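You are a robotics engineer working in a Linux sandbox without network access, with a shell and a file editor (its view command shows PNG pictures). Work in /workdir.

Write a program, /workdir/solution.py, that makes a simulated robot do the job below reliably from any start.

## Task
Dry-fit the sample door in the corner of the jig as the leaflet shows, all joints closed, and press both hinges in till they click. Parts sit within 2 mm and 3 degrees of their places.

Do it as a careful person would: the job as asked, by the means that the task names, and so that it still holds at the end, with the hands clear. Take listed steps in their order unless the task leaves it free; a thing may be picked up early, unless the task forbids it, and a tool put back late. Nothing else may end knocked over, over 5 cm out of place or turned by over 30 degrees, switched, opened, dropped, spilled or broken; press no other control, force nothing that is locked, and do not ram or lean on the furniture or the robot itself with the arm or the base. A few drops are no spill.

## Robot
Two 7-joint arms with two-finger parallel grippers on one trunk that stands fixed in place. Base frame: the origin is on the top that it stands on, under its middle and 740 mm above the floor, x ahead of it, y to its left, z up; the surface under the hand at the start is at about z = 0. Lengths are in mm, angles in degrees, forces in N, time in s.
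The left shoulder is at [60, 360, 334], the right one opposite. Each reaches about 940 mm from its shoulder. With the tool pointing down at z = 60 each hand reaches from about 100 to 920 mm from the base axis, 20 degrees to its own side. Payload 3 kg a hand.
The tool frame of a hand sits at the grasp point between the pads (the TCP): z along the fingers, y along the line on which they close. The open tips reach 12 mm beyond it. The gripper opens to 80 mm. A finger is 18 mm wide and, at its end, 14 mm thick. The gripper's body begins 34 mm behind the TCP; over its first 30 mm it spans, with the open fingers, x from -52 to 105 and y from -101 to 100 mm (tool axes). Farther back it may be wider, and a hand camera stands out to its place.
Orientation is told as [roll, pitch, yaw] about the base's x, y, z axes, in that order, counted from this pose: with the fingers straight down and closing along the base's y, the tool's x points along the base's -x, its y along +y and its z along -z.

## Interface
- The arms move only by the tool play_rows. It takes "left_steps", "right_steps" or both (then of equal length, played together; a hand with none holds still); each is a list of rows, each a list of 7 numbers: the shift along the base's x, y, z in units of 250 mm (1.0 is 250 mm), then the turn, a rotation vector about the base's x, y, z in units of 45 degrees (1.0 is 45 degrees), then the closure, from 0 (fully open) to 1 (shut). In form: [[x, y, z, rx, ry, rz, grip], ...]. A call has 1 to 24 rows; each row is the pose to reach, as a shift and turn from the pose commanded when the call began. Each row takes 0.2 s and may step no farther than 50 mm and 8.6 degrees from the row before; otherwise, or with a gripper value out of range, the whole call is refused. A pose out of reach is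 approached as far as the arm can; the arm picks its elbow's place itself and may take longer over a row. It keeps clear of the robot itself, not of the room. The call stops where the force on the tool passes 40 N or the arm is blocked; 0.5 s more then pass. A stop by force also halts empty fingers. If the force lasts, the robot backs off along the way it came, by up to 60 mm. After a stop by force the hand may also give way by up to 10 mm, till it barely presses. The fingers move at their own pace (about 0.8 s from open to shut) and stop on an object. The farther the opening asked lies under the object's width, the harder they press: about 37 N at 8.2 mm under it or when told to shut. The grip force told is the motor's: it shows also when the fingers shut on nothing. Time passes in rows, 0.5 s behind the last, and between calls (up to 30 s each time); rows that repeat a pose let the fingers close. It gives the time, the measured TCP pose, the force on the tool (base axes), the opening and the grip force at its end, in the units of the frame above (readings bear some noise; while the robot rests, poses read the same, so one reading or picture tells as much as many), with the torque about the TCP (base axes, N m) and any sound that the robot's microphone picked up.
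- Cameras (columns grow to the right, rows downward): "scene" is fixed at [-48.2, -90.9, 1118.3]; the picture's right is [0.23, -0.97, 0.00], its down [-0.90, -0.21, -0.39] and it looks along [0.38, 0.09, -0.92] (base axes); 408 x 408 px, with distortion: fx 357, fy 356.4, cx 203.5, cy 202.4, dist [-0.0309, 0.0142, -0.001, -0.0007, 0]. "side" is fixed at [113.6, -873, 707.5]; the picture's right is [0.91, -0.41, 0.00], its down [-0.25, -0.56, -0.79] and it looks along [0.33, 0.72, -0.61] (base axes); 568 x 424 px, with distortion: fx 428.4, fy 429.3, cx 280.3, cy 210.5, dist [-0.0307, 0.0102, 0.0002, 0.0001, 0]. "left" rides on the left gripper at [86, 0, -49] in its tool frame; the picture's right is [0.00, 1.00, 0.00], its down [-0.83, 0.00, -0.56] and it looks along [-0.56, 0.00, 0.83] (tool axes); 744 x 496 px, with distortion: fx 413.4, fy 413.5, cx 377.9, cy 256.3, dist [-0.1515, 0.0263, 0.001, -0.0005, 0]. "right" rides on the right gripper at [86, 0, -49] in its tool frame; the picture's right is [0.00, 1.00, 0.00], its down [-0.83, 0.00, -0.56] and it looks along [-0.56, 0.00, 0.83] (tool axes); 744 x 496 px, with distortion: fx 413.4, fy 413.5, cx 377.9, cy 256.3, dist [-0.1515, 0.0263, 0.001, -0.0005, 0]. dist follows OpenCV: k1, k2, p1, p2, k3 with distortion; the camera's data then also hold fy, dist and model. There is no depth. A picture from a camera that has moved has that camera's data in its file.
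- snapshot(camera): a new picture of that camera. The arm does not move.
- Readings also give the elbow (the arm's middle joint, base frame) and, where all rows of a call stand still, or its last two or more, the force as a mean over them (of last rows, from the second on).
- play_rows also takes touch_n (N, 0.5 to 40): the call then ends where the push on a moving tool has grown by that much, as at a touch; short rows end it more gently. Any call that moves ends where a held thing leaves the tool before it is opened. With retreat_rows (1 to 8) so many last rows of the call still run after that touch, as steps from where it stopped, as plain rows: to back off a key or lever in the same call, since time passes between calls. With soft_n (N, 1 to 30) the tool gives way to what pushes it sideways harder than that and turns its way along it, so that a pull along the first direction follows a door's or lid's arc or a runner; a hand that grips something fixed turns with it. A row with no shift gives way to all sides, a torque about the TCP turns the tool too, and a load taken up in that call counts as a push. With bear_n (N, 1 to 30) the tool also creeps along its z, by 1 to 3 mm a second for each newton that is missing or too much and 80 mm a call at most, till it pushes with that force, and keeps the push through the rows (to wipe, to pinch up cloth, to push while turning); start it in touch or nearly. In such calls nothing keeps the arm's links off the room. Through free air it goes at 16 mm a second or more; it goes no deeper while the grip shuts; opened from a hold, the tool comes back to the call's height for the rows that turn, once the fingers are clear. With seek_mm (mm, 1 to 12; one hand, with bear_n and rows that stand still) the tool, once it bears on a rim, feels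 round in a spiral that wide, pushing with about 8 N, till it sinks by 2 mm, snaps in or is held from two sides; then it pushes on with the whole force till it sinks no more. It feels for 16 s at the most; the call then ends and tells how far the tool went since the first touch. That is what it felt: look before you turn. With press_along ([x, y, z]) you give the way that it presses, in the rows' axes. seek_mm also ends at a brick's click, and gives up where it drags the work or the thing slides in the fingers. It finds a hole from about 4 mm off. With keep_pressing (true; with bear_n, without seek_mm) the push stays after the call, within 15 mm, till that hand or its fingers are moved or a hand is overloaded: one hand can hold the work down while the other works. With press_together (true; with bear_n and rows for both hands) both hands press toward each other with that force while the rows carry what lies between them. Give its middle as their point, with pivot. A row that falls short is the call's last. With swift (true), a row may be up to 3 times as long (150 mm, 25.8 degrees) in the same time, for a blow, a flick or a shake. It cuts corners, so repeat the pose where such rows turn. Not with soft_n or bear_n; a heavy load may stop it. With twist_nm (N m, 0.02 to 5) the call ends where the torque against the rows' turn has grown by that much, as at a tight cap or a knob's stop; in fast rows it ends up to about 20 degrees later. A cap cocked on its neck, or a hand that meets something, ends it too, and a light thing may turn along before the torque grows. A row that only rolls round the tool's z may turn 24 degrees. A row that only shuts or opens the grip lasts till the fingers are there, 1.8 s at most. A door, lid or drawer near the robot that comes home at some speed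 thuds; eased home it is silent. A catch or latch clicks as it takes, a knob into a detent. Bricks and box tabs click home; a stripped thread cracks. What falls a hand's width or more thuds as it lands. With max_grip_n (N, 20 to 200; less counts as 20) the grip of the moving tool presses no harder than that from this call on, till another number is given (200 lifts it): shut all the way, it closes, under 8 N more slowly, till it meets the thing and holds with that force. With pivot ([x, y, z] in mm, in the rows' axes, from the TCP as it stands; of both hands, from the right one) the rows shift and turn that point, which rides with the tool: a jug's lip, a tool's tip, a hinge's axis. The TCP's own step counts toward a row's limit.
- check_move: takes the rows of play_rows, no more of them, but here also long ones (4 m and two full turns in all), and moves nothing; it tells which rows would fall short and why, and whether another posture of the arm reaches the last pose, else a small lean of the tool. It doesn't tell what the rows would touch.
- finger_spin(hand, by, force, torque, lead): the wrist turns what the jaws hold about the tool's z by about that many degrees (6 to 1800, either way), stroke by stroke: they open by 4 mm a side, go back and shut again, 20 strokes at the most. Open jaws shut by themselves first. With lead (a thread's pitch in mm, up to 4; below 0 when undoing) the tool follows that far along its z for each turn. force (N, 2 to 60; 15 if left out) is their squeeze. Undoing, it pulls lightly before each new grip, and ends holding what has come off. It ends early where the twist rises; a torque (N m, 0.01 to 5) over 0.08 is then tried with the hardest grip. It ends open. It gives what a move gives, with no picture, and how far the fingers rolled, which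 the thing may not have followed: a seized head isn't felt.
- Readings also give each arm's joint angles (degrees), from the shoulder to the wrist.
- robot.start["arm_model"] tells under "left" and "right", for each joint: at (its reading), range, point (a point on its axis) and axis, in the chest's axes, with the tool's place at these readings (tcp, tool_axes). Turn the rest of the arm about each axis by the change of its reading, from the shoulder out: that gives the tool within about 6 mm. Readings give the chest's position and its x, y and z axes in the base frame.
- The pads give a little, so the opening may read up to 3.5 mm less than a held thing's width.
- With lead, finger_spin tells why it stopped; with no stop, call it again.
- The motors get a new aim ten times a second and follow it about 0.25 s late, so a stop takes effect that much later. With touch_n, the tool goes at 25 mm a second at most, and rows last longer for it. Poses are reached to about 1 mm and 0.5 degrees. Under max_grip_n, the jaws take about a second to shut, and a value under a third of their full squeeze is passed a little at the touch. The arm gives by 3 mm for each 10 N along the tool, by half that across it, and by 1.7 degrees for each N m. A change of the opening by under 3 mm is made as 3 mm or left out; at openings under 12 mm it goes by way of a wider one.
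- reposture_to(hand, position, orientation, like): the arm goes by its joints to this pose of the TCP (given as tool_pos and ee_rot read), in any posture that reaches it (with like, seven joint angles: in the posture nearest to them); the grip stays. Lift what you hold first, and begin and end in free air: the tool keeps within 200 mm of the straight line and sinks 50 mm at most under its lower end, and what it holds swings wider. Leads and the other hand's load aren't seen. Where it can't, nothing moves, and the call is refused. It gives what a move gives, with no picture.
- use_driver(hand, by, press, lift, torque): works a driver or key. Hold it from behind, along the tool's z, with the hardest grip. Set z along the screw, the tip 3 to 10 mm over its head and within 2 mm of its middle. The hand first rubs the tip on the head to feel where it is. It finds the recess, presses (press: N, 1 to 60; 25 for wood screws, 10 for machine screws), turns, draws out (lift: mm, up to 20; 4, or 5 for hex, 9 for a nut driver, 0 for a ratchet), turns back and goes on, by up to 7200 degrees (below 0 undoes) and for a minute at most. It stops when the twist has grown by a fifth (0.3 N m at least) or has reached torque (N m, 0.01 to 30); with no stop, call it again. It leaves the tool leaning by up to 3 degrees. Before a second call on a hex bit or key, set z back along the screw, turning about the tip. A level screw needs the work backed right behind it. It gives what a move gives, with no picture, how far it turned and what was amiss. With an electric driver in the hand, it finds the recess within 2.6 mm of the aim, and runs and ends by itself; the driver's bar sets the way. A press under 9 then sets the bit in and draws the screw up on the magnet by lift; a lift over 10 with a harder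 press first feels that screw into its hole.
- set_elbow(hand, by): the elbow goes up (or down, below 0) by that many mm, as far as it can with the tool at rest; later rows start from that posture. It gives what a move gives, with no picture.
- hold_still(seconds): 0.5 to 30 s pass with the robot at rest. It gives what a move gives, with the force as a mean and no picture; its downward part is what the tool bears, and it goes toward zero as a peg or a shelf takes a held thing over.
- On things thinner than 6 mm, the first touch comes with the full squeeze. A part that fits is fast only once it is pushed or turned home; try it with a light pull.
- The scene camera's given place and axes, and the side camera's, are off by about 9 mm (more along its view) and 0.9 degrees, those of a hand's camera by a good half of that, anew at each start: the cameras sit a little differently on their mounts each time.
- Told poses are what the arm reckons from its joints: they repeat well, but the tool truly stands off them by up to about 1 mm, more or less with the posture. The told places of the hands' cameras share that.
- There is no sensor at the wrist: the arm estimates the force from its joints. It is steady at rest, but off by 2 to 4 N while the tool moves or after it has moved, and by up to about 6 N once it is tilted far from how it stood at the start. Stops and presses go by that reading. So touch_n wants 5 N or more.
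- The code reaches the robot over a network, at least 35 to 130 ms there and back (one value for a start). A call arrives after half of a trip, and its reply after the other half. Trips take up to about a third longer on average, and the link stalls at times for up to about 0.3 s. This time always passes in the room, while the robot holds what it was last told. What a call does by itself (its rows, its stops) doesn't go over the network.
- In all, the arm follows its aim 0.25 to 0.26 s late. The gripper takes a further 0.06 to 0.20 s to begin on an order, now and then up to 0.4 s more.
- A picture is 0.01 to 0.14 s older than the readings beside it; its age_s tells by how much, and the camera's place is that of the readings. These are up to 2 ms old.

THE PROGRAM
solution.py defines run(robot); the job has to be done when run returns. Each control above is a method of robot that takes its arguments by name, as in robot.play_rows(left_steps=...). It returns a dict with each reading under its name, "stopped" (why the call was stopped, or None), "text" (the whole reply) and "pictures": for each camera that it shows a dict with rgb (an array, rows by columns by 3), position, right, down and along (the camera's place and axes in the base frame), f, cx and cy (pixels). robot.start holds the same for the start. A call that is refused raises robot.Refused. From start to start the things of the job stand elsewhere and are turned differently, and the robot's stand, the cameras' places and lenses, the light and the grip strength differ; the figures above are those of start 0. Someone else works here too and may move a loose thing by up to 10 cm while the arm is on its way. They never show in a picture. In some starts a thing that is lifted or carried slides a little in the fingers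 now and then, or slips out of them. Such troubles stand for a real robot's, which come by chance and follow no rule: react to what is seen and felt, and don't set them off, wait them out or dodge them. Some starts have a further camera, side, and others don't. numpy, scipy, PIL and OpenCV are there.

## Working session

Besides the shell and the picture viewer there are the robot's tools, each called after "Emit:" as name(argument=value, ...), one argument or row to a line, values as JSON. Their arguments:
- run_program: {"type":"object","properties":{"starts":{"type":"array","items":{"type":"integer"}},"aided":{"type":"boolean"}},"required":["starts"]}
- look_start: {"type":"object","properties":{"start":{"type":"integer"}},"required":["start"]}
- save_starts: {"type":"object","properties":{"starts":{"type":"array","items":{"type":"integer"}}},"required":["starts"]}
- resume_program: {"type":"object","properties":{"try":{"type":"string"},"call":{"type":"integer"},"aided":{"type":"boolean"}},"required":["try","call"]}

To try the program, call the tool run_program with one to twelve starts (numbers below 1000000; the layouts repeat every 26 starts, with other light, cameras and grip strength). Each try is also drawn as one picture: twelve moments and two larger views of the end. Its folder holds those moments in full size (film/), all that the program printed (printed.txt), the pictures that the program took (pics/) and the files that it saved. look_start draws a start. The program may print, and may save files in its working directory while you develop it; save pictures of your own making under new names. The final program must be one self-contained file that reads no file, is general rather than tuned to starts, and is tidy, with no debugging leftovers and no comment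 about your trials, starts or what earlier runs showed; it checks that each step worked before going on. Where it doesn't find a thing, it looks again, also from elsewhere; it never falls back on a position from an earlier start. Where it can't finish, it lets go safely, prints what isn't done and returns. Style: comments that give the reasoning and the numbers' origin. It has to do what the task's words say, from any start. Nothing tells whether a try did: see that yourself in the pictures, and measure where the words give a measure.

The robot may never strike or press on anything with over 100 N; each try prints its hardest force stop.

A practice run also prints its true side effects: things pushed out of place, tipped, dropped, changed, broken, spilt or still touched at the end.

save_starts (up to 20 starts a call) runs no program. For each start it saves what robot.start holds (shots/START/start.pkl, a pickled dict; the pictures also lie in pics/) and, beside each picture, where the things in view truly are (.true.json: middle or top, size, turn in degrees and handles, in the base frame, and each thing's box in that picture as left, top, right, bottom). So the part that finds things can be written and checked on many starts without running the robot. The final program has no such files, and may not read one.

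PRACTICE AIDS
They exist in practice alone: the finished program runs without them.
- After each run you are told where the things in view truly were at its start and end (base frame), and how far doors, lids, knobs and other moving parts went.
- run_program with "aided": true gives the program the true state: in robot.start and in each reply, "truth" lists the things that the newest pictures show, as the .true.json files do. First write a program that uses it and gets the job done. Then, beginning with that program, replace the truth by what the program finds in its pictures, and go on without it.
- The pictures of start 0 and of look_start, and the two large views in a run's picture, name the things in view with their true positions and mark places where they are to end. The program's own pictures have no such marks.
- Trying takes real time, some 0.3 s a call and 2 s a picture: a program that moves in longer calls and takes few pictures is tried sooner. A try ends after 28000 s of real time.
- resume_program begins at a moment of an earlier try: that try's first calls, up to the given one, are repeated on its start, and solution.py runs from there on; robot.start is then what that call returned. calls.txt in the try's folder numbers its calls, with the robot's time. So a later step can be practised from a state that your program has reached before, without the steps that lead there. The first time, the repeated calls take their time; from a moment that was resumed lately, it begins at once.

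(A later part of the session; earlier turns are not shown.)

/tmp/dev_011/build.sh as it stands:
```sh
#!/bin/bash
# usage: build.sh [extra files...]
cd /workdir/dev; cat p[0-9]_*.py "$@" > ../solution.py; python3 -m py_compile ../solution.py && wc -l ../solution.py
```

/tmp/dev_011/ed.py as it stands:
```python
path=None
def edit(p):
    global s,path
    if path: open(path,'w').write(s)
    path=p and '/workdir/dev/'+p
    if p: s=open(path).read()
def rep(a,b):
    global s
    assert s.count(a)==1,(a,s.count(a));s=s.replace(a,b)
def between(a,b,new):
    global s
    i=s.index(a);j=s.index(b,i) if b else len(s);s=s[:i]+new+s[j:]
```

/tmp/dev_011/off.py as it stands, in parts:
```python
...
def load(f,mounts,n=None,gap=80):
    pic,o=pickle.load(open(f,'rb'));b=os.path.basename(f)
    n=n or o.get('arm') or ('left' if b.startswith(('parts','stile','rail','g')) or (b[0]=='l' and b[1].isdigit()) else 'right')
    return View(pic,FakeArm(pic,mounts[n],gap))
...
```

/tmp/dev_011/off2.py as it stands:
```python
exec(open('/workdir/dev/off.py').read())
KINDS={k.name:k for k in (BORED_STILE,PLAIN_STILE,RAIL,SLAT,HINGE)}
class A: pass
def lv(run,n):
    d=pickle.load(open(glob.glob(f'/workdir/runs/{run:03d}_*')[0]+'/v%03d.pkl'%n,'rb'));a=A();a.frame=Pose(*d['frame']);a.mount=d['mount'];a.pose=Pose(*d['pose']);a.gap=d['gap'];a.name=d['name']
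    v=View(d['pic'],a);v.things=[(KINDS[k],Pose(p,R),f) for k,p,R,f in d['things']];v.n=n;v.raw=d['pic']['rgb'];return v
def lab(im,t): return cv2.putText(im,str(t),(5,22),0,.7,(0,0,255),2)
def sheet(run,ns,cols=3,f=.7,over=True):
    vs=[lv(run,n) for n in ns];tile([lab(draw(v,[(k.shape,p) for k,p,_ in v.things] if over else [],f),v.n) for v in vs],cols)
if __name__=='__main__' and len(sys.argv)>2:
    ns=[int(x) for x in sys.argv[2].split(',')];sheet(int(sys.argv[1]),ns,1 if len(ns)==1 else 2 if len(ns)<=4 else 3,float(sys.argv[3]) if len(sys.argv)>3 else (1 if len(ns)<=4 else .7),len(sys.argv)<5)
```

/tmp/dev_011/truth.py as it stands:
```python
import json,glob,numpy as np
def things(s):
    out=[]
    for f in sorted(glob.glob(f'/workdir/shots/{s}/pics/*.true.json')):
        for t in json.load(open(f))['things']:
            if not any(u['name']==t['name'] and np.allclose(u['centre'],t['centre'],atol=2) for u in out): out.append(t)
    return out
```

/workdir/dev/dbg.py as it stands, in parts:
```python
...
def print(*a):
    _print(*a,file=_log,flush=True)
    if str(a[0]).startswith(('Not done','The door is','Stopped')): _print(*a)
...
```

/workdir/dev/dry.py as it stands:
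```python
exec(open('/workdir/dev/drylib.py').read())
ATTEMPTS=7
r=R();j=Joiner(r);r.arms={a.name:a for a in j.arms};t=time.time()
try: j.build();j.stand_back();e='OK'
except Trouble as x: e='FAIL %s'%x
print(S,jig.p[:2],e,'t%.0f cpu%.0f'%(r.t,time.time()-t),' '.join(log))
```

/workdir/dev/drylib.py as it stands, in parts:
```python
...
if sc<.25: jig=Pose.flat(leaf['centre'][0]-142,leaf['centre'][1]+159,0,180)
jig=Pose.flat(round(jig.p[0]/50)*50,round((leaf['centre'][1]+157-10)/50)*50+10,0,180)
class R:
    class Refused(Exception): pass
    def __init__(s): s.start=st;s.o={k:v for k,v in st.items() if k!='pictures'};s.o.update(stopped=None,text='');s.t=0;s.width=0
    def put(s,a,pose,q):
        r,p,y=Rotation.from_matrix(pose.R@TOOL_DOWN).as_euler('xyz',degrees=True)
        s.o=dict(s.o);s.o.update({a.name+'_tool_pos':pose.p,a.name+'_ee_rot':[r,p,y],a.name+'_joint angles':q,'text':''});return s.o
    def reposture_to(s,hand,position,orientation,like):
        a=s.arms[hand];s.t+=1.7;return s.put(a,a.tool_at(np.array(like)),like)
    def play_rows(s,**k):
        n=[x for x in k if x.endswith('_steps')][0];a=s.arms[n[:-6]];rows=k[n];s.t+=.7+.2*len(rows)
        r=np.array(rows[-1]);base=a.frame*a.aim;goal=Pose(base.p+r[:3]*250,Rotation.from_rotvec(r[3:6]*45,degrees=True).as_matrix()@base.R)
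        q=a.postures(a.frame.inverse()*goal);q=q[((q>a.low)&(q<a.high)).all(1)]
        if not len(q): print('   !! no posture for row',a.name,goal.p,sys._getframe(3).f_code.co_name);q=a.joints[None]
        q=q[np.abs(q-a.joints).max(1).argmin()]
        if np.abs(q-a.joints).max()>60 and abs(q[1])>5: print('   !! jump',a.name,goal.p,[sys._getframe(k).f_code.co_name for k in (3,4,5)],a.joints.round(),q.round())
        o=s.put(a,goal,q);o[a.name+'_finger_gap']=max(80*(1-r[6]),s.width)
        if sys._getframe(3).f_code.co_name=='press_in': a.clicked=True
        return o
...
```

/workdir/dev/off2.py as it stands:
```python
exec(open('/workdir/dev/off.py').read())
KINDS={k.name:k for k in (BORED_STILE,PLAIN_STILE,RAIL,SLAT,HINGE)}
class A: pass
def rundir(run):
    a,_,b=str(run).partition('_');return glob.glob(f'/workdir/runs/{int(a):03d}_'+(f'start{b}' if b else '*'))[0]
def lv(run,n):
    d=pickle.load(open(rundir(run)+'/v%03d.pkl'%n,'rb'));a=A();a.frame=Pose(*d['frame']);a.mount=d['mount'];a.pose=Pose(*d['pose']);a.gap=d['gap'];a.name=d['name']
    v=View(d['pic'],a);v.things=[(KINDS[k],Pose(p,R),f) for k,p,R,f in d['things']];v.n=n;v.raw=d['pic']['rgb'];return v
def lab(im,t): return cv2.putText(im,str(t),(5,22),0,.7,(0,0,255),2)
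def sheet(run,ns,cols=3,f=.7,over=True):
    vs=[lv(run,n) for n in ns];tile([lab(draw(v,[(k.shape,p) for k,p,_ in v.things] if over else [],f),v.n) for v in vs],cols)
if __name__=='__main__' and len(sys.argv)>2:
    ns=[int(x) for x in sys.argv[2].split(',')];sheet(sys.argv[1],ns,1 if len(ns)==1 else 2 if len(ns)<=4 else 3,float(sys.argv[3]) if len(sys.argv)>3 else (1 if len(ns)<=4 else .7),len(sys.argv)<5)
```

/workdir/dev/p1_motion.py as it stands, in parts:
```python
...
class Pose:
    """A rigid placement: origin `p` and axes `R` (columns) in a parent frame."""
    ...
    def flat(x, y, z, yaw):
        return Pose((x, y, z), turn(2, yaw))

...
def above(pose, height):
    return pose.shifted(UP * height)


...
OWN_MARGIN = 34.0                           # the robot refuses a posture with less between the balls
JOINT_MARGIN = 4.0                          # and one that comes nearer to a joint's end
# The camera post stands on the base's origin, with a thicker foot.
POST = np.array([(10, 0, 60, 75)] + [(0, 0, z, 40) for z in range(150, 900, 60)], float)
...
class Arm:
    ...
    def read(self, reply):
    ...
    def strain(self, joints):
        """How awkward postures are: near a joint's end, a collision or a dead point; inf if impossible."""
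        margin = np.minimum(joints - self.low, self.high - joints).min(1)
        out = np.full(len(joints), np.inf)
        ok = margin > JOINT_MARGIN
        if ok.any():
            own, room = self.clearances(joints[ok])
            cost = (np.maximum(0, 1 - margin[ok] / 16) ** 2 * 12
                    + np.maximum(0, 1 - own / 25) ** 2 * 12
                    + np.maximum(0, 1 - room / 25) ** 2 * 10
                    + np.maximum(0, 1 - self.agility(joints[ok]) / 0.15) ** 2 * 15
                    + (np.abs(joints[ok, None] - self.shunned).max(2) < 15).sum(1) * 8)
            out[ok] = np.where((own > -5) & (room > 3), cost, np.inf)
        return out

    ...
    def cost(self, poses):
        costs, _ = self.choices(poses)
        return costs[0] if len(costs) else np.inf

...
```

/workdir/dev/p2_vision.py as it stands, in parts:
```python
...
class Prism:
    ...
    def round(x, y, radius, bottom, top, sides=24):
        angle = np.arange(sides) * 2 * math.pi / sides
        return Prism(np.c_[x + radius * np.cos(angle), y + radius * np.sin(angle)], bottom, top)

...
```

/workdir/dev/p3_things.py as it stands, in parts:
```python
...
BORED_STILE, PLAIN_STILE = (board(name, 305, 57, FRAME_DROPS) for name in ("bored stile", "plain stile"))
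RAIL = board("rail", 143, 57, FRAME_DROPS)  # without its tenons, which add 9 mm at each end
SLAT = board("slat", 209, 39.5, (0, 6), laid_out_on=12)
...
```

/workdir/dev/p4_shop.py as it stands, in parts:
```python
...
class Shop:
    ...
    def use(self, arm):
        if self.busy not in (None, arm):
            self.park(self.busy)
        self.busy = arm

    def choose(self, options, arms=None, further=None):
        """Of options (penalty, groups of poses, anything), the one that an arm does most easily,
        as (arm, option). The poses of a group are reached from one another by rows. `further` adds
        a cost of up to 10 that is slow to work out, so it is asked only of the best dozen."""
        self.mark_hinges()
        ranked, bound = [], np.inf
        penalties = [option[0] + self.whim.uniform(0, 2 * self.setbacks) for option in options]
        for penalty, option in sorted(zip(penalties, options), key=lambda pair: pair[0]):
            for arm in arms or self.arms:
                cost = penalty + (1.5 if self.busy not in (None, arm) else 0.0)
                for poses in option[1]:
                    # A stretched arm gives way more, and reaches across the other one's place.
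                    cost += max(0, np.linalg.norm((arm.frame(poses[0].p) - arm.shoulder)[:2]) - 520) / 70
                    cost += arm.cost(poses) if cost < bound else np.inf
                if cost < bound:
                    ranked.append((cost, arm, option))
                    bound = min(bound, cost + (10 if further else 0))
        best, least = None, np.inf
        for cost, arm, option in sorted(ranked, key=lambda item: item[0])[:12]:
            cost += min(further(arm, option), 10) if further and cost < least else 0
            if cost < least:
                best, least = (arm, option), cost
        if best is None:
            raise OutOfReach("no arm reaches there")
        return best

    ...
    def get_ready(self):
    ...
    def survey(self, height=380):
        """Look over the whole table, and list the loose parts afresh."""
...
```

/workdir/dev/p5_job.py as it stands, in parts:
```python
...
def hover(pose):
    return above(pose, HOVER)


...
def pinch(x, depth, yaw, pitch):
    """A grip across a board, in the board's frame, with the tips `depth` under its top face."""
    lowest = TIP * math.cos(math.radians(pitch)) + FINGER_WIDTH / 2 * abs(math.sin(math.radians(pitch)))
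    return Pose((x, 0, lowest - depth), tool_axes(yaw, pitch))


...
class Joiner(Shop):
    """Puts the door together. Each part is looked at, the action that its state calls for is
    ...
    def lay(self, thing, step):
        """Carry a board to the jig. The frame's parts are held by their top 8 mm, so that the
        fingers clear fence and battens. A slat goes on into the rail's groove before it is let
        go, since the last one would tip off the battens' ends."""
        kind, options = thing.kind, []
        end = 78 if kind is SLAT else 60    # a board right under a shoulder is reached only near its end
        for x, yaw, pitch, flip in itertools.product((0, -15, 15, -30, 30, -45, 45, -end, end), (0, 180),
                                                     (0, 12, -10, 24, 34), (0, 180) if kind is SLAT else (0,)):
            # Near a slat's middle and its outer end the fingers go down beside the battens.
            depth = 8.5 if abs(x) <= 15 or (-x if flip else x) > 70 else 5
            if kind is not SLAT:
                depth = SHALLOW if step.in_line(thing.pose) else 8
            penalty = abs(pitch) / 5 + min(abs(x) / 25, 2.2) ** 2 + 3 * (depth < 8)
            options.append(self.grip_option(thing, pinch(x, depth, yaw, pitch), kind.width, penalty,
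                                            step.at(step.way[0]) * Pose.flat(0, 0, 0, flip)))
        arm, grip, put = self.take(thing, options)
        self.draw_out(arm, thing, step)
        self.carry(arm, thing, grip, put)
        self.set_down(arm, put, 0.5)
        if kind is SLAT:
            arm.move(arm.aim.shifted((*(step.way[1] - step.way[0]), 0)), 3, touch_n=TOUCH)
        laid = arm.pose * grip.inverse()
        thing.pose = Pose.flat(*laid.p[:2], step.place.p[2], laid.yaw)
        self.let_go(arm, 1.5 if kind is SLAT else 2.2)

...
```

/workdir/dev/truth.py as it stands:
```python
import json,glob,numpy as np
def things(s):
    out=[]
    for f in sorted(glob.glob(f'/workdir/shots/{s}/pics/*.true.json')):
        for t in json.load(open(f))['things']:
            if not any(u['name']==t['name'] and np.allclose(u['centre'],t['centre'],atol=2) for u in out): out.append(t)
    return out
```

```bash
cd /workdir; python3 - <<'EOF'
s=open('dev/drylib.py').read()
s=s.replace("round((leaf['centre'][1]+157-10)/50)*50+10","round((jig.p[1]-10)/50)*50+10")
open('dev/drylib.py','w').write(s)
EOF
seq 0 25 | OMP_NUM_THREADS=1 xargs -P2 -I{} sh -c 'timeout 500 python3 dev/dry.py {} > /tmp/d{} 2>&1' & sleep 570; cat $(seq -f /tmp/d%g 0 25) | cut -c1-420
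```

```text
0 [500. 110.] OK t800 cpu42 lay:r2 g1 sli:r3 lay:l2 g2 sli:l1 lay:r1 g1 pus:r0 lay:r8 g2 pus:r0 lay:r10 g10 pus:r1 lay:r18 g18 pus:l0 lay:l16 g333(h322 t58 o45) sli:l0 lay:l6 g5 sli:l1 sta:r5 g1 sta:r2 g4 pre:r1 g2 sta:r10 ginf sta:l3 g5 pre:r1 g2
1 [500. 160.] OK t809 cpu42 lay:r4 g2 sli:r3 lay:l1 g1 sli:r1 lay:r6 g2 pus:r0 lay:l5 g2 pus:l1 lay:l6 g3 pus:l0 lay:l10 g3 pus:l0 lay:l9 g4(h93 t2 o50) sli:l1 lay:r5 g2 sli:r2 sta:r4 g2 sta:r5 g5 pre:l1 g1 sta:r5 g3 sta:r7 g5 pre:l1 g1
2 [500. 160.] OK t797 cpu41 lay:r1 g1 sli:r1 lay:l1 g2 sli:r1 lay:r1 g1 pus:r0 lay:r7 g2 pus:r0 lay:l2 g2 pus:l0 lay:l8 g2 pus:l0 lay:l11 g5 sli:l1 lay:r4 g3 sli:r2 sta:r5 g2 sta:r5 g5 pre:l1 g1 sta:r12 ginf sta:r8 g5 pre:l1 g1
3 [500. 260.] OK t799 cpu51 cal:l13 lay:l8 g1 sli:l3 lay:l6 g1 sli:r1 lay:r5 g1 pus:r1 lay:l1 g1 pus:l2 lay:l2 g3 pus:r0 lay:l7 g3 pus:r0 lay:l9 g6 sli:l1 lay:l12 ginf(h246 t44 o0) sli:r1 sta:r1 g1 sta:l2 g5 pre:l2 g2 sta:r5 ginf(h569 t0 o98) sta:l2 g5 pre:l1 g2
4 [500. 260.] OK t820 cpu42 cal:l13 lay:l8 g1 sli:l1 lay:l6 g2 sli:r1 lay:r1 g1 pus:r1 lay:l1 g1 pus:l2 lay:l5 g2 pus:r0 lay:l13 g3 pus:r0 lay:l14 g29(h184 t22 o25) sli:l1 lay:l12 g7 sli:r1 sta:r5 g1 sta:l2 g5 pre:l2 g2 sta:r3 g2 sta:l2 g5 pre:l1 g2
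5 [500. 210.] OK t791 cpu43 lay:r18 g1 sli:l2 lay:l6 g1 sli:r1 lay:r1 g1 pus:r1 lay:r6 g2 pus:r1 lay:l4 g2 pus:l2 lay:l9 g3 pus:r1 lay:l11 g3 sli:l1 lay:r5 g2 sli:r1 sta:r3 g2 sta:l2 g4 pre:l1 g1 sta:r10 ginf sta:l3 g4 pre:l1 g2
6 [500. 260.] OK t806 cpu54 cal:l13 lay:l6 g1 sli:l1 lay:l6 ginf(h273 t42 o0) sli:r1 lay:r1 g1 pus:r1 lay:l1 g1 pus:l2 lay:l1 g1 pus:r1 lay:l7 g2 pus:r0 lay:l8 g4(h100 t0 o55) sli:l1 lay:l14 ginf(h148 t27 o0) sli:r1 sta:r1 g1 sta:l2 g5 pre:l2 g2 sta:r7 g2 sta:l2 g5 pre:l1 g2
7 [500. 260.] OK t804 cpu44 cal:l13 lay:l7 g2 sli:l1 lay:l6 g8 sli:r1 lay:l2 g1 pus:l0 lay:l1 g1 pus:l2 lay:l5 g3 pus:r0 lay:l13 g4 pus:r0 lay:l9 g5 sli:l1 lay:l10 g7 sli:r1 sta:r1 g1 sta:l2 g5 pre:l2 g2 sta:r2 g2 sta:l2 g5 pre:l1 g2
8 [500. 310.] FAIL no arm reaches there t528 cpu47 calibrate:NONE lay:l22 g2 sli:l1 lay:l7 g1 sli:r1 lay:r1 g1 pus:r1 lay:l1 g1 pus:r0 lay:l7 g2 pus:r0 lay:NONE lay:NONE lay:NONE lay:NONE lay:NONE lay:NONE lay:NONE lay:NONE lay:NONE lay:NONE lay:NONE lay:NONE lay:NONE
9 [450. 260.] OK t809 cpu40 calibrate:NONE lay:l9 g1 sli:l1 lay:l8 g2 sli:r1 lay:l1 g1 pus:r1 lay:l2 g1 pus:r1 lay:l5 g3 pus:r0 lay:l9 g4 pus:r1 lay:l12 g29(h151 t16 o35) sli:l1 lay:l22 g14 sli:r3 sta:r2 g2 sta:r6 g4 pre:l8 g4 sta:r4 g3 sta:l2 g5 pre:l4 g3
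10 [500. 210.] OK t834 cpu53 lay:l2 g4 sli:l1 lay:l8 g57(h217 t43 o34) sli:r1 lay:l3 g2 pus:l0 lay:l2 g1 pus:l0 lay:l6 g3 pus:r0 lay:l10 g4 pus:r0 lay:l15 g96(h120 t30 o18) sli:l1 lay:l11 g18(h134 t21 o0) sli:r1 sta:r5 g1 sta:l2 g4 pre:l1 g1 sta:r10 g2 sta:l3 g4 pre:l1 g2
11 [500. 260.] OK t815 cpu54 cal:l13 lay:l9 g2 sli:l1 lay:l9 ginf(h255 t37 o55) sli:r1 lay:r1 g1 pus:r1 lay:l1 g1 pus:l2 lay:l1 g1 pus:r0 lay:l7 g3 pus:r0 lay:l10 g24(h197 t37 o42) sli:l1 lay:l17 g19(h148 t28 o0) sli:r1 sta:r6 g1 sta:l2 g5 pre:l2 g2 sta:r2 g2 sta:l2 g5 pre:l1 g2
12 [500. 160.] OK t791 cpu57 lay:l4 g1 sli:l1 lay:l1 g2 sli:r1 lay:r5 g1 pus:r0 lay:l2 g1 pus:l0 lay:l2 g2 pus:l0 lay:l10 g3 pus:l0 lay:l9 g4 sli:l1 lay:l10 g5 sli:l1 sta:r1 g1 sta:l4 g4 pre:r1 g1 sta:r12 ginf(h189 t0 o0) sta:l6 g4 pre:l2 g2
13 [500. 260.] OK t800 cpu64 cal:l13 lay:l7 g2 sli:l2 lay:l6 ginf(h247 t49 o45) sli:r1 lay:r3 g1 pus:r1 lay:l1 g1 pus:l2 lay:l2 g1 pus:r1 lay:l5 g3 pus:r0 lay:l12 g6 sli:l1 lay:l12 g6 sli:r1 sta:r2 g1 sta:r4 g4 pre:l2 g1 sta:r6 g3 sta:l2 g5 pre:l1 g2
14 [500. 260.] FAIL no arm reaches there t583 cpu37 cal:l13 lay:l7 g2 sli:l1 lay:l6 g3 sli:r1 lay:r6 g1 pus:r1 lay:l1 g1 pus:l2 lay:l1 g1 pus:r0 lay:l7 g3 pus:r0 lay:NONE lay:NONE lay:NONE lay:NONE lay:NONE lay:NONE lay:NONE lay:NONE lay:NONE lay:NONE lay:NONE lay:NONE lay:NONE
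15 [450. 210.] OK t812 cpu55 cal:l19 lay:r3 g5 sli:r2 lay:l8 g2 sli:r1 lay:r6 g1 pus:r0 lay:l2 g2 pus:r1 lay:l5 g3 pus:r0 lay:l9 g4 pus:r3 lay:l15 g30(h180 t20 o58) sli:l1 lay:l13 g18 sli:r10 sta:r5 g1 sta:l3 g5 pre:l4 g6 sta:r3 g2 sta:l2 g5 pre:l2 g2
16 [500. 260.] OK t797 cpu52 cal:l13 lay:l5 g1 sli:l1 lay:l6 g5 sli:r1 lay:r2 g1 pus:r1 lay:l1 g1 pus:l2 lay:l2 g1 pus:r0 lay:l7 g3 pus:r0 lay:l12 g6 sli:l1 lay:l10 g17(h161 t28 o0) sli:r1 sta:r2 g2 sta:r4 g4 pre:l2 g1 sta:r7 ginf(h174 t0 o0) sta:l2 g5 pre:l1 g2
17 [500. 260.] OK t807 cpu61 cal:l13 lay:l9 g2 sli:l2 lay:l6 g1 sli:r1 lay:r4 g1 pus:r1 lay:l1 g1 pus:l2 lay:l2 g1 pus:r0 lay:l10 g3 pus:r0 lay:l9 g5 sli:l1 lay:l9 g7 sli:r1 sta:r1 g2 sta:l2 g5 pre:l2 g2 sta:r25 ginf sta:l2 g5 pre:l1 g2
18 [450. 160.] OK t791 cpu56 lay:r1 g3 sli:r1 lay:l6 g1 sli:r1 lay:r2 g3 pus:r0 lay:l3 g2 pus:l0 lay:l7 g3 pus:l1 lay:l20 g3 pus:l4 lay:l15 g5(h95 t1 o60) sli:l1 lay:l17 g17 sli:l22 sta:r2 g1 sta:l4 g6 pre:r1 g2 sta:r10 ginf(h235 t0 o89) sta:l6 g5 pre:l2 g2
19 [500. 160.] OK t802 cpu57 lay:r1 g1 sli:r1 lay:l1 g2(h93 t0 o51) sli:r1 lay:r1 g1 pus:r0 lay:l3 g2 pus:l0 lay:l6 g2 pus:l1 lay:r21 ginf(h743 t97 o21) pus:r0 lay:l19 g6 sli:l1 lay:l3 g3 sli:l1 sta:r5 g2 sta:r5 g5 pre:l1 g1 sta:r9 g2 sta:r7 g5 pre:l1 g1
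20 [450. 260.] OK t799 cpu50 calibrate:NONE lay:l9 g2 sli:l1 lay:l8 g1 sli:r1 lay:l2 g1 pus:r0 lay:l1 g1 pus:r0 lay:l5 g3 pus:r0 lay:l13 g5 pus:r1 lay:l11 g29(h157 t17 o37) sli:l1 lay:l23 g15 sli:r3 sta:r2 g1 sta:r6 g4 pre:l8 g4 sta:r17 ginf sta:l2 g5 pre:l4 g3
23 [500. 660.] OK t774 cpu28 calibrate:NONE cal:l11 calibrate:NONE calibrate:NONE calibrate:NONE calibrate:NONE calibrate:NONE <the right camera could not be calibrated> calibrate:NONE calibrate:NONE calibrate:NONE calibrate:NONE calibrate:NONE <the right camera could not be calibrated> calibrate:NONE calibrate:NONE calibrate:NONE calibrate:NONE calibrate:NONE <the right camera could not be calibrated> lay:l1 g1 sli:
24 [500. 160.] OK t753 cpu28 lay:r2 g1 sli:r2 lay:l1 g1 sli:l3 lay:r1 g1 pus:r0 lay:r6 g2 pus:r0 lay:l1 g2 pus:l0 lay:l5 g1 pus:l1 lay:l11 g4 sli:l1 lay:r1 g2 sli:r1 sta:r3 g2 sta:r5 g4 pre:l1 g1 sta:r7 ginf sta:r6 g3 pre:r3 g5
   !! jump right [ 615.2 -274.1  400. ] ['get_ready', 'build', '<module>'] [  6.   6.   3. 120.  -0.  54.   9.] [-77.   3.  87. 108.  -3.  72.  11.]
   !! jump left [328.1 107.6 102.6] ['go', 'let_go', 'lg2'] [ 42.  14.   1. 160.  -2.   6. -45.] [-30.   1.  73. 162.  -2.  18. -45.]
25 [500. 260.] OK t760 cpu30 cal:l12 lay:l6 g1 sli:l1 lay:l6 ginf sli:r1 lay:r2 g1 pus:r1 lay:l1 g1 pus:l1 lay:l1 g1 pus:r0 lay:l9 g2 pus:r0 lay:l6 ginf sli:l1 lay:l6 ginf sli:r1 sta:r1 g1 sta:l6 g4 pre:l3 g2 sta:r15 g2 sta:l4 g5 pre:l1 g2
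```

```bash
cd /workdir; cat /tmp/d21 /tmp/d22 | cut -c1-420; cat /tmp/dr.py; grep -h "found slat" runs/020_start86/log.txt runs/020_start66/log.txt
```

```text
21 [500. 260.] OK t726 cpu48 cal:l13 lay:l9 g1 sli:l1 lay:l6 g3 sli:r1 lay:r5 g3 pus:r1 lay:l1 g1 pus:l2 lay:l5 g3 pus:r0 lay:l10 g3 pus:r0 lay:l8 g3 sli:l1 lay:l15 g19(h169 t29 o0) sli:r1 sta:r1 ginf(h273 t0 o10) sta:l3 g5 pre:l2 g2 pre:r0 g1
22 [500. 260.] OK t817 cpu46 cal:l13 lay:l15 g2 sli:l3 lay:l7 g1 sli:r1 lay:r5 g1 pus:r1 lay:l1 g1 pus:l2 lay:l3 g2 pus:r0 lay:l9 g3 pus:r0 lay:l12 g311(h240 t47 o19) sli:l1 lay:l13 g6 sli:r1 sta:r2 g1 sta:r4 g4 pre:l2 g1 sta:r4 g4 sta:l2 g5 pre:l1 g2
exec(open('/workdir/dev/drylib.py').read())
ATTEMPTS=5
_ch=Shop.choose
def ch3(self,options,arms=None,further=None):
    try: return _ch(self,options,arms,further)
    except OutOfReach:
        if len(options[0])>2:
            print('NONE',self.target.kind.name,self.arms[0].frame(self.target.pose.p).round(),round(self.target.pose.yaw))
            for arm in self.arms:
                rows=[]
                for o in options:
                    for g,poses in enumerate(o[1]):
                        st=np.stack([arm.postures(p) for p in poses]);ok=((st>arm.low+2)&(st<arm.high-2)).all((0,2))&(np.abs(st-st[0]).max((0,2))<70)
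                        if ok.any():
                            own=np.min([arm.clearances(q)[0] for q in st[:,ok]],0);room=np.min([arm.clearances(q)[1] for q in st[:,ok]],0);k=np.minimum(own,room).argmax()
                            rows.append((g,round(own[k]),round(room[k]),o[3].p[0].round(),tool_angles(o[3].R).round().tolist()))
                for g in (0,1): print('  ',arm.name,g,sorted([r[1:] for r in rows if r[0]==g],key=lambda r:-min(r[:2]))[:5])
            raise SystemExit
        raise
Shop.choose=ch3
r=R();j=Joiner(r);r.arms={a.name:a for a in j.arms}
try: j.build();print('OK')
except Trouble as x: print(x)
print(' '.join(log))
 found slat [220.7 527.3  18. ] y116.2 t0.0
 found slat [284.2 557.1  18. ] y117.4 t0.0
 found slat [159.3 493.8  18. ] y117.5 t0.0
 found slat [ 95.6 463.8  18. ] y116.6 t0.0
 found slat [219.7 498.   18. ] y74.7 t0.0
 found slat [286.9 478.4  18. ] y75.9 t0.0
 found slat [ 84.6 533.   18. ] y74.8 t0.0
 found slat [151.2 513.6  18. ] y76.0 t0.0
```

```bash
cd /workdir; grep -n -B3 -A3 "REFUSED \[37, 34" runs/020_*/log.txt | cut -c1-220 | head -40; grep -h "refus" runs/020_start86/calls.txt runs/020_start66/calls.txt | cut -c1-300 | head -8
```

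```text
runs/020_start86/log.txt-45-t401 REVIEW (0.1 -0.3 0.1) (0.2 -0.3 0.1) (0.0 1.5 -0.1) (-0.0 -0.1 -0.1) (0.4 -0.8 -0.2)
runs/020_start86/log.txt-46-t406 slat 4 offset [94.81, 404.48, -6.6] yaw 27.44  t0.0
runs/020_start86/log.txt-47- > lay
runs/020_start86/log.txt:48:  REFUSED [37, 34, 38, 122, -108, 22, -77] own 23 room 107
runs/020_start86/log.txt:49:  REFUSED [37, 34, 38, 122, -108, 22, -77] own 23 room 107
runs/020_start86/log.txt-50-  REFUSED [83, 29, -12, 118, -107, 1, -61] own 11 room 107
runs/020_start86/log.txt-51-  REFUSED [18, 48, 59, 124, -113, 37, -85] own 23 room 107
runs/020_start86/log.txt-52-  REFUSED [18, 48, 59, 124, -113, 37, -85] own 23 room 107
```

```bash
cd /workdir; sed -n 46,90p runs/020_start86/log.txt | cut -c1-200; grep -n -i "refus\|no way" runs/020_start86/calls.txt | cut -c1-400 | head -5; python3 /tmp/dr.py 8 2>&1 | cut -c1-420
```

```text
t406 slat 4 offset [94.81, 404.48, -6.6] yaw 27.44  t0.0
 > lay
  REFUSED [37, 34, 38, 122, -108, 22, -77] own 23 room 107
  REFUSED [37, 34, 38, 122, -108, 22, -77] own 23 room 107
  REFUSED [83, 29, -12, 118, -107, 1, -61] own 11 room 107
  REFUSED [18, 48, 59, 124, -113, 37, -85] own 23 room 107
  REFUSED [18, 48, 59, 124, -113, 37, -85] own 23 room 107
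  TROUBLE the left arm finds no way to [320. 488.  99.]
t430 slat 4 offset [94.2, 403.43, -6.6] yaw 27.38  t0.0
 > lay
  REFUSED [8, 65, 71, 126, -119, 52, -93] own 24 room 107
  REFUSED [8, 65, 71, 126, -119, 52, -93] own 24 room 107
  REFUSED [82, 29, -11, 118, -108, 1, -61] own 13 room 107
  REFUSED [2, 82, 78, 128, -126, 65, -101] own 24 room 107
  TROUBLE the left arm finds no way to [319. 487.  99.]
t462 slat 4 offset [94.82, 404.29, -6.6] yaw 27.37  t0.0
 > lay
  REFUSED [50, 30, 24, 121, -107, 15, -73] own 23 room 107
  REFUSED [50, 30, 24, 121, -107, 15, -73] own 23 room 107
  REFUSED [2, 82, 78, 128, -126, 65, -101] own 23 room 107
  TROUBLE the left arm finds no way to [320. 487.  99.]
t486 slat 4 offset [94.72, 404.19, -6.6] yaw 27.40  t0.0
 > lay
  move r t500 aim [247.5 625.6  23.8] d [-0.6 -0.2  0. ] F [-1.4 -0.4  2.4] gap 48.1 J [-52, 27, 54, 163, 117, -13, -55] stopped in row 3 (right hand): the force on the tool changed by as much as  
  TROUBLE the fingers met something on their way down
t513 slat 4 offset [94.47, 404.39, -6.6] yaw 27.40  t0.0
 > lay
  glide cost 12.8
  best measure [53] [209.3 152.3  24.6] y90.0 t0.0 moved [ 0.4 -1.   0. ] s0.60 w0.00 k0.90
t554 slat 4 offset [20.27, -0.08, 0.0] yaw 0.02  t0.0
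 > push 0 [0. 0.]
t565 slat 4 offset [-0.21, 0.99, 0.0] yaw 0.25  t0.0
t571 REVIEW (0.2 -0.1 0.0) (0.1 -0.2 0.1) (-0.0 1.4 0.1) (-0.6 -0.2 0.4) (0.0 -0.9 0.2) (0.0 1.1 0.2)
 groove rail [ 275.5 -283.2   19. ] y4.9 t0.0 True
t586 second rail offset [146.96, -559.71, -12.0] yaw 4.91  t0.0
 > lay
  glide cost 20.2
  REFUSED [71, -7, -76, 150, -104, 6, -79] own 53 room 103
t627 second rail offset [22.56, 25.33, 0.0] yaw -0.12  t0.0
 > slide [0. 0.] False
  best measure [60] [131.1 276.6  31. ] y-0.3 t0.0 moved [ 2.6 -0.2  0. ] s0.63 w0.00 k0.52
  fit measure [60] [131.7 276.8  30.1] y0.2 t2.2 moved [ 0.5  0.2 -0.9] s0.63 w0.00 k2.71 
 > search
  best measure [63] [177.3 275.7  31. ] y-0.5 t0.0 moved [-0.5 -0.4  0. ] s0.80 w0.48 k0.45
  fit measure [63] [177.2 276.3  31.4] y-0.2 t0.2 moved [-0.1  0.5  0.4] s0.80 w0.48 k0.62 
NONE slat [ 216. -297.   18.] 117
   left 0 [(-21, 36, np.float64(-78.0), [0.0, 34.0, 180.0]), (-21, 32, np.float64(-78.0), [0.0, 34.0, 180.0]), (-27, 45, np.float64(-78.0), [0.0, 24.0, 180.0]), (-28, 42, np.float64(-78.0), [0.0, 24.0, 180.0]), (-32, 21, np.float64(78.0), [0.0, -10.0, 0.0])]
   left 1 [(111, 61, np.float64(-30.0), [0.0, 12.0, 0.0]), (96, 61, np.float64(-30.0), [0.0, 12.0, 180.0]), (67, 61, np.float64(-30.0), [0.0, 12.0, 180.0]), (67, 61, np.float64(30.0), [0.0, 12.0, 0.0]), (96, 61, np.float64(30.0), [0.0, 12.0, 0.0])]
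   right 0 [(-13, 45, np.float64(-78.0), [0.0, 24.0, 180.0]), (-14, 42, np.float64(-78.0), [0.0, 24.0, 180.0]), (-2, -18, np.float64(78.0), [0.0, -10.0, 180.0]), (-2, -18, np.float64(78.0), [0.0, -10.0, 180.0]), (-20, 55, np.float64(-78.0), [0.0, 12.0, 180.0])]
   right 1 [(100, 61, np.float64(-30.0), [0.0, 12.0, 0.0]), (78, 61, np.float64(-30.0), [0.0, 12.0, 0.0]), (93, 61, np.float64(-30.0), [0.0, 12.0, 180.0]), (102, 61, np.float64(30.0), [0.0, 12.0, 0.0]), (78, 61, np.float64(30.0), [0.0, 12.0, 180.0])]
```

```bash
cd /workdir; python3 - <<'EOF'
import glob,pickle,re
seen={}
for d in sorted(glob.glob('runs/*_start*')):
    f=sorted(glob.glob(d+'/v0[2-3]*.pkl'))
    if not f: continue
    try: x=pickle.load(open(f[0],'rb'))
    except Exception: continue
    s=int(d.split('start')[1]);seen.setdefault(s%26,[]).append((s,x['frame'][0].round().tolist()[:2]))
for k in sorted(seen): print(k,seen[k])
EOF
python3 /tmp/dr.py 14 2>&1 | cut -c1-420
```

```text
0 [(0, [501.0, 109.0]), (0, [500.0, 111.0]), (0, [500.0, 111.0]), (0, [500.0, 111.0]), (26, [501.0, 111.0]), (52, [501.0, 109.0])]
1 [(53, [501.0, 159.0])]
2 [(54, [500.0, 160.0])]
3 [(55, [501.0, 259.0]), (81, [499.0, 262.0])]
4 [(56, [500.0, 260.0])]
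5 [(57, [501.0, 160.0])]
6 [(58, [500.0, 260.0])]
7 [(59, [500.0, 260.0])]
8 [(8, [503.0, 259.0]), (60, [500.0, 260.0]), (86, [501.0, 260.0])]
9 [(61, [451.0, 260.0])]
10 [(62, [498.0, 212.0])]
11 [(63, [500.0, 260.0])]
14 [(66, [501.0, 259.0])]
18 [(70, [501.0, 159.0])]
21 [(21, [500.0, 260.0])]
23 [(23, [501.0, 660.0])]
NONE rail [172. 493.  19.] -45
   left 0 [(0, 43, np.float64(60.0), [0.0, 24.0, 0.0]), (-9, 53, np.float64(60.0), [0.0, 12.0, 0.0]), (-10, 43, np.float64(45.0), [0.0, 24.0, 0.0]), (-10, 37, np.float64(60.0), [0.0, -10.0, 180.0]), (-18, 53, np.float64(45.0), [0.0, 12.0, 0.0])]
   left 1 [(66, 65, np.float64(0.0), [0.0, 12.0, 0.0]), (136, 65, np.float64(0.0), [0.0, 12.0, 180.0]), (87, 65, np.float64(-15.0), [0.0, 12.0, 0.0]), (88, 65, np.float64(-15.0), [0.0, 12.0, 180.0]), (106, 65, np.float64(15.0), [0.0, 12.0, 0.0])]
   right 0 [(-43, 34, np.float64(-60.0), [0.0, 34.0, 180.0]), (-53, 34, np.float64(-45.0), [0.0, 34.0, 180.0]), (-61, 34, np.float64(-30.0), [0.0, 34.0, 180.0]), (-72, 43, np.float64(-60.0), [0.0, 24.0, 180.0]), (-86, 43, np.float64(-45.0), [0.0, 24.0, 180.0])]
   right 1 [(69, 65, np.float64(0.0), [0.0, 12.0, 0.0]), (103, 65, np.float64(0.0), [0.0, 12.0, 180.0]), (90, 65, np.float64(-15.0), [0.0, 12.0, 0.0]), (162, 65, np.float64(-15.0), [0.0, 12.0, 180.0]), (66, 65, np.float64(15.0), [0.0, 12.0, 0.0])]
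```

```bash
cd /workdir; python3 - <<'EOF'
s=open('dev/drylib.py').read()
s=s.replace("class R:","jig=Pose.flat(jig.p[0],{5:160,8:260,18:160}.get(S,jig.p[1]),0,180)\nif S==18: jig.p[0]=500\nclass R:",1)
open('dev/drylib.py','w').write(s)
EOF
cat > /tmp/t.py <<'EOF'
exec(open('/workdir/dev/drylib.py').read())
r=R();j=Joiner(r);r.arms={a.name:a for a in j.arms}
j.get_ready();j.survey()
K={'r':RAIL,'s':SLAT,'p':PLAIN_STILE}[sys.argv[2]]
t=max([t for t in j.loose if t.kind is K],key=lambda t:t.pose.p[0]);print(j.arms[0].frame(t.pose.p),t.pose.yaw)
for arm in j.arms:
  j.use(arm)
  for x in ((-60,-45,45,60) if K is RAIL else (-90,-78,-60,60,78,90)):
    for yaw in (0,180):
        row=[]
        for pitch in (-30,-20,-10,0,12,18,24,29,34,40,47,55):
            tool=t.pose*pinch(x,8,yaw,pitch)
            row.append((arm.cost([hover(tool),tool]),arm.cost([above(tool,45),tool])))
        if np.isfinite(row).any(): print(arm.name,x,yaw,' '.join('%3.0f/%-3.0f'%c for c in row))
EOF
python3 /tmp/t.py 14 r; python3 /tmp/t.py 8 s
```

```text
Traceback (most recent call last):
  File "/tmp/t.py", line 1, in <module>
    exec(open('/workdir/dev/drylib.py').read())
    ~~~~^^^^^^^^^^^^^^^^^^^^^^^^^^^^^^^^^^^^^^^
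  File "<string>", line 1, in <module>
  File "<string>", line 13, in <module>
ValueError: invalid literal for int() with base 10: 'r'
Traceback (most recent call last):
  File "/tmp/t.py", line 1, in <module>
    exec(open('/workdir/dev/drylib.py').read())
    ~~~~^^^^^^^^^^^^^^^^^^^^^^^^^^^^^^^^^^^^^^^
  File "<string>", line 1, in <module>
  File "<string>", line 13, in <module>
ValueError: invalid literal for int() with base 10: 's'
```

```bash
cd /workdir; sed -i "s/\[sys.argv\[2\]\]/[__import__('os').environ['K']]/" /tmp/t.py; K=r python3 /tmp/t.py 14;  K=s python3 /tmp/t.py 8
```

```text
[172. 493.  19.] -45.0
left -60 180 inf/inf inf/inf inf/inf inf/inf inf/inf inf/inf inf/inf inf/inf inf/inf inf/inf inf/inf inf/23 
left 45 0 inf/inf inf/inf inf/inf inf/inf inf/inf inf/inf inf/inf inf/inf inf/inf inf/inf inf/inf  27/12 
left 60 0 inf/inf inf/inf inf/inf inf/inf inf/inf  20/20  inf/16  inf/inf inf/inf inf/inf inf/7    11/6  
left 60 180 inf/inf  24/18  inf/inf inf/inf inf/inf inf/inf inf/inf inf/inf inf/inf inf/inf inf/inf inf/inf
[ 216. -297.   18.] 117.00000000000003
left -90 180 inf/inf inf/inf inf/inf inf/inf inf/inf inf/inf inf/inf inf/inf inf/inf inf/inf  20/20  inf/inf
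right -90 180 inf/inf inf/inf inf/inf inf/inf inf/inf inf/inf inf/inf inf/inf inf/inf inf/inf inf/20  inf/inf
right 78 0 inf/inf inf/inf inf/inf inf/inf  23/22  inf/inf inf/inf inf/inf inf/inf inf/inf inf/inf inf/inf
right 78 180 inf/inf inf/inf  29/28  inf/inf inf/inf inf/inf inf/inf inf/inf inf/inf inf/inf inf/inf inf/inf
right 90 0 inf/inf inf/inf inf/inf inf/22  inf/17  inf/inf inf/inf inf/inf inf/inf inf/inf inf/inf inf/inf
```

```bash
cd /workdir; cat > /tmp/e.py <<'EOF'
exec(open('/workdir/dev/ed.py').read())
edit('p1_motion.py')
rep("JOINT_MARGIN = 4.0                          # and one that comes nearer to a joint's end\n","")
rep("ok = margin > JOINT_MARGIN\n","ok = margin > 2.5\n")
rep("np.maximum(0, 1 - margin[ok] / 16) ** 2 * 12\n","np.maximum(0, 1 - margin[ok] / 16) ** 2 * 12 + np.maximum(0, 5 - margin[ok]) * 3\n")
edit('p4_shop.py')
rep("a cost of up to 10 that is slow to work out, so it is asked only of the best dozen.","a cost of up to 20 that is slow to work out, so it is asked only of the best few.")
rep("cost + (10 if further else 0)","cost + (20 if further else 0)")
rep("[:12]:\n            cost += min(further(arm, option), 10)","[:30]:\n            cost += min(further(arm, option), 20)")
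edit('p5_job.py')
rep("(0, 12, -10, 24, 34), (0, 180) if kind is SLAT","(0, 12, -10, 18, 24, 34, -20), (0, 180) if kind is SLAT")
edit(None)
EOF
python3 /tmp/e.py; dev/build.sh; for s in 6 10 11 3 0 19 14 8; do echo $s; done | OMP_NUM_THREADS=1 xargs -P2 -I{} sh -c 'timeout 500 python3 dev/dry.py {} > /tmp/d{} 2>&1'; cat /tmp/d{6,10,11,3,0,19,14,8} | cut -c1-420
```

```text
1858 ../solution.py
6 [500. 260.] OK t809 cpu57 cal:l14 lay:l6 g1 sli:l1 lay:l6 g18 sli:r1 lay:r1 g1 pus:r1 lay:l1 g1 pus:l2 lay:l1 g1 pus:r1 lay:l7 g2 pus:r0 lay:l9 g3(h98 t0 o55) sli:l1 lay:l21 g13 sli:r1 sta:r1 g1 sta:l2 g5 pre:l2 g2 sta:r7 g2 sta:l2 g5 pre:l1 g2
10 [500. 210.] OK t836 cpu69 lay:l2 g4 sli:l1 lay:l8 g54(h215 t39 o34) sli:r1 lay:l3 g2 pus:l0 lay:l2 g1 pus:l0 lay:l6 g3 pus:r0 lay:l10 g4 pus:r0 lay:l23 g5 sli:l1 lay:l11 g11 sli:r1 sta:r5 g1 sta:l2 g4 pre:l1 g1 sta:r10 g2 sta:l3 g4 pre:l1 g2
11 [500. 260.] OK t808 cpu60 cal:l14 lay:l9 g2 sli:l1 lay:l9 ginf(h255 t37 o55) sli:r1 lay:r1 g1 pus:r1 lay:l1 g1 pus:l2 lay:l1 g1 pus:r0 lay:l7 g3 pus:r0 lay:l12 g5 sli:l1 lay:l22 g14 sli:r1 sta:r6 g1 sta:l2 g5 pre:l2 g2 sta:r2 g2 sta:l2 g5 pre:l1 g2
3 [500. 260.] OK t801 cpu69 cal:l14 lay:l8 g1 sli:l3 lay:l6 g1 sli:r1 lay:r5 g1 pus:r1 lay:l1 g1 pus:l2 lay:l2 g3 pus:r0 lay:l7 g3 pus:r0 lay:l10 g3 sli:l1 lay:l16 g8 sli:r1 sta:r1 g1 sta:l2 g5 pre:l2 g2 sta:r5 ginf(h569 t0 o98) sta:l2 g5 pre:l1 g2
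0 [500. 110.] OK t789 cpu60 lay:r2 g1 sli:r3 lay:l2 g2 sli:l1 lay:r1 g1 pus:r0 lay:r8 g2 pus:r0 lay:l6 g2 pus:l0 lay:l20 g4 pus:l0 lay:l16 g312(h319 t58 o45) sli:l0 lay:l6 g5 sli:l1 sta:r5 g1 sta:r2 g4 pre:r1 g2 sta:r10 ginf sta:l3 g5 pre:r1 g2
19 [500. 160.] OK t805 cpu58 lay:r1 g1 sli:r1 lay:l1 g2(h93 t0 o51) sli:r1 lay:r1 g1 pus:r0 lay:l3 g2 pus:l0 lay:l6 g2 pus:l1 lay:r26 g7 pus:r0 lay:l19 g6 sli:l1 lay:l3 g3 sli:l1 sta:r5 g2 sta:r5 g5 pre:l1 g1 sta:r9 g2 sta:r7 g5 pre:l1 g1
14 [500. 260.] OK t795 cpu53 cal:l14 lay:l7 g2 sli:l1 lay:l6 g3 sli:r1 lay:r6 g1 pus:r1 lay:l1 g1 pus:l2 lay:l1 g1 pus:r0 lay:l7 g3 pus:r0 lay:l30 ginf sli:l1 lay:l12 g6 sli:r1 sta:r5 g2 sta:r5 g4 pre:l2 g1 sta:r8 g3 sta:l2 g5 pre:l1 g2
8 [500. 260.] FAIL no arm reaches there t766 cpu78 cal:l14 lay:l6 g2 sli:l1 lay:l7 g1 sli:r1 lay:r1 g1 pus:r1 lay:l1 g1 pus:l2 lay:l7 g2 pus:r0 lay:r37 g10 pus:r0 lay:l9 g2 sli:l1 lay:l14 g6 sli:r1 sta:r4 g2 sta:r4 g4 pre:l2 g1 stage:NONE stage:NONE stage:NONE stage:NONE stage:NONE stage:NONE stage:NONE stage:NONE stage:NONE stage:NONE stage:NONE stage:NONE loo:r9 stage:NONE stage:NONE
```

```bash
cd /workdir; python3 /tmp/dr.py 8 2>&1 | cut -c1-520; grep -h "found hinge" runs/020_start86/log.txt runs/020_start70/log.txt; cat /tmp/bench.py; grep -n -A3 -B8 "40 N" runs/020_start70/log.txt | cut -c1-260 | head -40
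```

```text
NONE hinge [ 695. -195.   18.] 61
   left 0 [(89, -7, np.float64(0.0), [-180.0, 83.0, -90.0]), (89, -7, np.float64(0.0), [-180.0, 83.0, -90.0]), (138, -10, np.float64(0.0), [-180.0, 73.0, -90.0]), (138, -10, np.float64(0.0), [-180.0, 73.0, -90.0]), (61, -12, np.float64(0.0), [0.0, -88.0, -90.0])]
   left 1 [(112, 67, np.float64(28.0), [-107.0, 0.0, 0.0]), (112, 67, np.float64(28.0), [108.0, 0.0, 180.0]), (118, 62, np.float64(28.0), [107.0, -6.0, -161.0]), (100, 56, np.float64(0.0), [-180.0, 53.0, -90.0]), (104, 54, np.float64(0.0), [-180.0, 53.0, -90.0])]
   right 0 [(232, 9, np.float64(0.0), [-180.0, 53.0, -90.0]), (232, 9, np.float64(0.0), [-180.0, 53.0, -90.0]), (243, 8, np.float64(0.0), [-180.0, 53.0, -90.0]), (243, 8, np.float64(0.0), [-180.0, 53.0, -90.0]), (210, 4, np.float64(28.0), [-107.0, -6.0, -19.0])]
   right 1 [(140, 67, np.float64(28.0), [-107.0, 0.0, 0.0]), (131, 67, np.float64(28.0), [108.0, 0.0, 180.0]), (79, 63, np.float64(28.0), [-107.0, -6.0, -19.0]), (158, 62, np.float64(28.0), [107.0, -6.0, -161.0]), (149, 56, np.float64(0.0), [-180.0, 53.0, -90.0])]
 found hinge [-196.6  454.4   17.5] y60.9 t107.5
 found hinge [-100.6  545.6   17.5] y-139.9 t107.5
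 found hinge [-184.3  472.1   17.5] y74.9 t107.5
 found hinge [-124.9  587.7   17.5] y77.3 t107.5
import sys
src=open('/tmp/a.py').read()
if sys.argv[1]=='old':
    off=open('/workdir/dev/off.py').read().replace("/workdir/dev/p[0-9]","/workdir/dev/old16/p[0-9]");exec(off)
    exec(open('/workdir/dev/off2.py').read().split("if __name__")[0].split('\n',1)[1]);exec(src.split('\n',2)[2])
else: exec(src)
import re
class Sh(Shop):
    def __init__(s,v): s.fitted=[];s.loose=[];s.all=[Thing(k,p) for k,p,f in v.things];[(s.fitted if f[2] else s.loose).append(t) for t,f in zip(s.all,v.things)]
rng=np.random.default_rng(0);res=[]
for r in ['16_%d'%k for k in (52,53,54,55,57,58,59,61,62)]:
    fs=sorted(glob.glob(rundir(r)+'/v*.pkl'));prev=None
    for n in range(21,min(len(fs),43 if r=='16_55' else (60 if sys.argv[2]=='b' else 0) if r=='16_62' else 999)):
        v=lv(r,n);sh=Sh(v)
        for t in sh.loose:
            if (t.kind is HINGE)!=(sys.argv[2]=='h'): continue
            k=t.kind.shape.samples(t.pose,v,sh.covers(t));mid=t.pose(t.kind.middle)
            c=v.project(mid[None])[0]
            if np.linalg.norm(v.camera.p-mid)>290 or abs(c[0]-378)>130 or not 120<c[1]<400 or len(k)<40 or v.arm.gap<25 and t.kind is HINGE and 0: continue
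            if JIG_BODIES[4].distance(vec(*mid[:2],5))<0: sh.anchor(v,t)
            p0=t.pose;got=[]
            for i in range(3):
                t.pose=p0*Pose.flat(0,0,0,0) if i==0 else Pose(p0.p+(*rng.normal(0,2,2),0),turn(2,rng.normal(0,1))@p0.R)
                f=Fit(t.kind.shape,t.pose,[v],ON_TABLE,sh.covers(t));ok=sh.measure(t,[v],np.inf)
                got.append((ok,f.share,f.worst,t.pose.p.copy(),t.pose.yaw))
            t.pose=p0
            res.append((r,n,t.kind.name,got))
pickle.dump(res,open('/tmp/bench_%s_%s.pkl'%tuple(sys.argv[1:3]),'wb'))
ok=np.array([[g[0] for g in x[3]] for x in res]);sh=np.array([[g[1] for g in x[3]] for x in res])
spread=np.array([max(np.linalg.norm(a[3]-b[3]) for a in x[3] for b in x[3] if a[0] and b[0]) if any(a[0] for a in x[3]) else 0 for x in res])
print(sys.argv[1:],len(res),'ok',ok.mean(0).round(3),'share pct',np.percentile(sh,[2,5,10,25,50]).round(2),'spread>.5/1/2',[int((spread>t).sum()) for t in (.5,1,2)])
print(*[(x[0][3:],x[1],x[2][:4],''.join('.x'[not g[0]] for g in x[3]),"%.2f %.2f"%x[3][0][1:3]) for x in res if not all(g[0] for g in x[3])][:60])
102- > search
103-  best measure [78] [-185.6  470.5   17.5] y75.4 t107.5 moved [-0.9 -2.8  0. ] s0.52 w0.43 k0.28
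104-  fit measure [78] [-195.5  470.9   -5.3] y76.2 t112.1 moved [ -9.9   0.4 -22.8] s0.58 w0.48 k4.48 
105-  best measure [77, 78] [-184.9  472.6   17.5] y73.5 t107.5 moved [-0.3 -0.7  0. ] s0.56 w0.45 k0.31
106-  fit measure [77, 78] [-184.7  472.7   16.6] y75.7 t104.6 moved [ 0.3  0.1 -0.9] s0.64 w0.35 k1.50 
107-t827 hinge [-184.9  472.6   17.5] y73.5 t107.5
108- > stage
109-  move r t834 aim [-179.5  501.8   81.5] d [0. 0. 0.] F [2.1 0.5 0. ] gap 65.4 J [-2, 33, 4, 112, -4, 34, 111] stopped in row 2 (right hand): the force on the tool passed its limit at 40 
110:   TEXT stopped in row 2 (right hand): the force on the tool passed its limit at 40 N (the readings are from after the stop); the commanded pose is now the measured one | right joints allow a turn about the tool's z of: [40.0, -350.0] / stops so far: 1, th
111:  TROUBLE the right hand was stopped near [-179.  502.   81.]: stopped in row 2 (right hand): the force on the tool passed its limit at 40 N (the readings are from after the stop); the commanded pose is now the measured one
112-  best measure [80] [-183.   472.5   17.5] y75.2 t107.5 moved [ 1.1 -0.1  0. ] s0.60 w0.40 k0.34
113-  fit measure [80] [-195.2  471.6   -1.1] y75.3 t113.7 moved [-12.2  -0.9 -18.6] s0.55 w0.34 k4.67 
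114-t838 hinge [-183.   472.5   17.5] y75.2 t107.5
```

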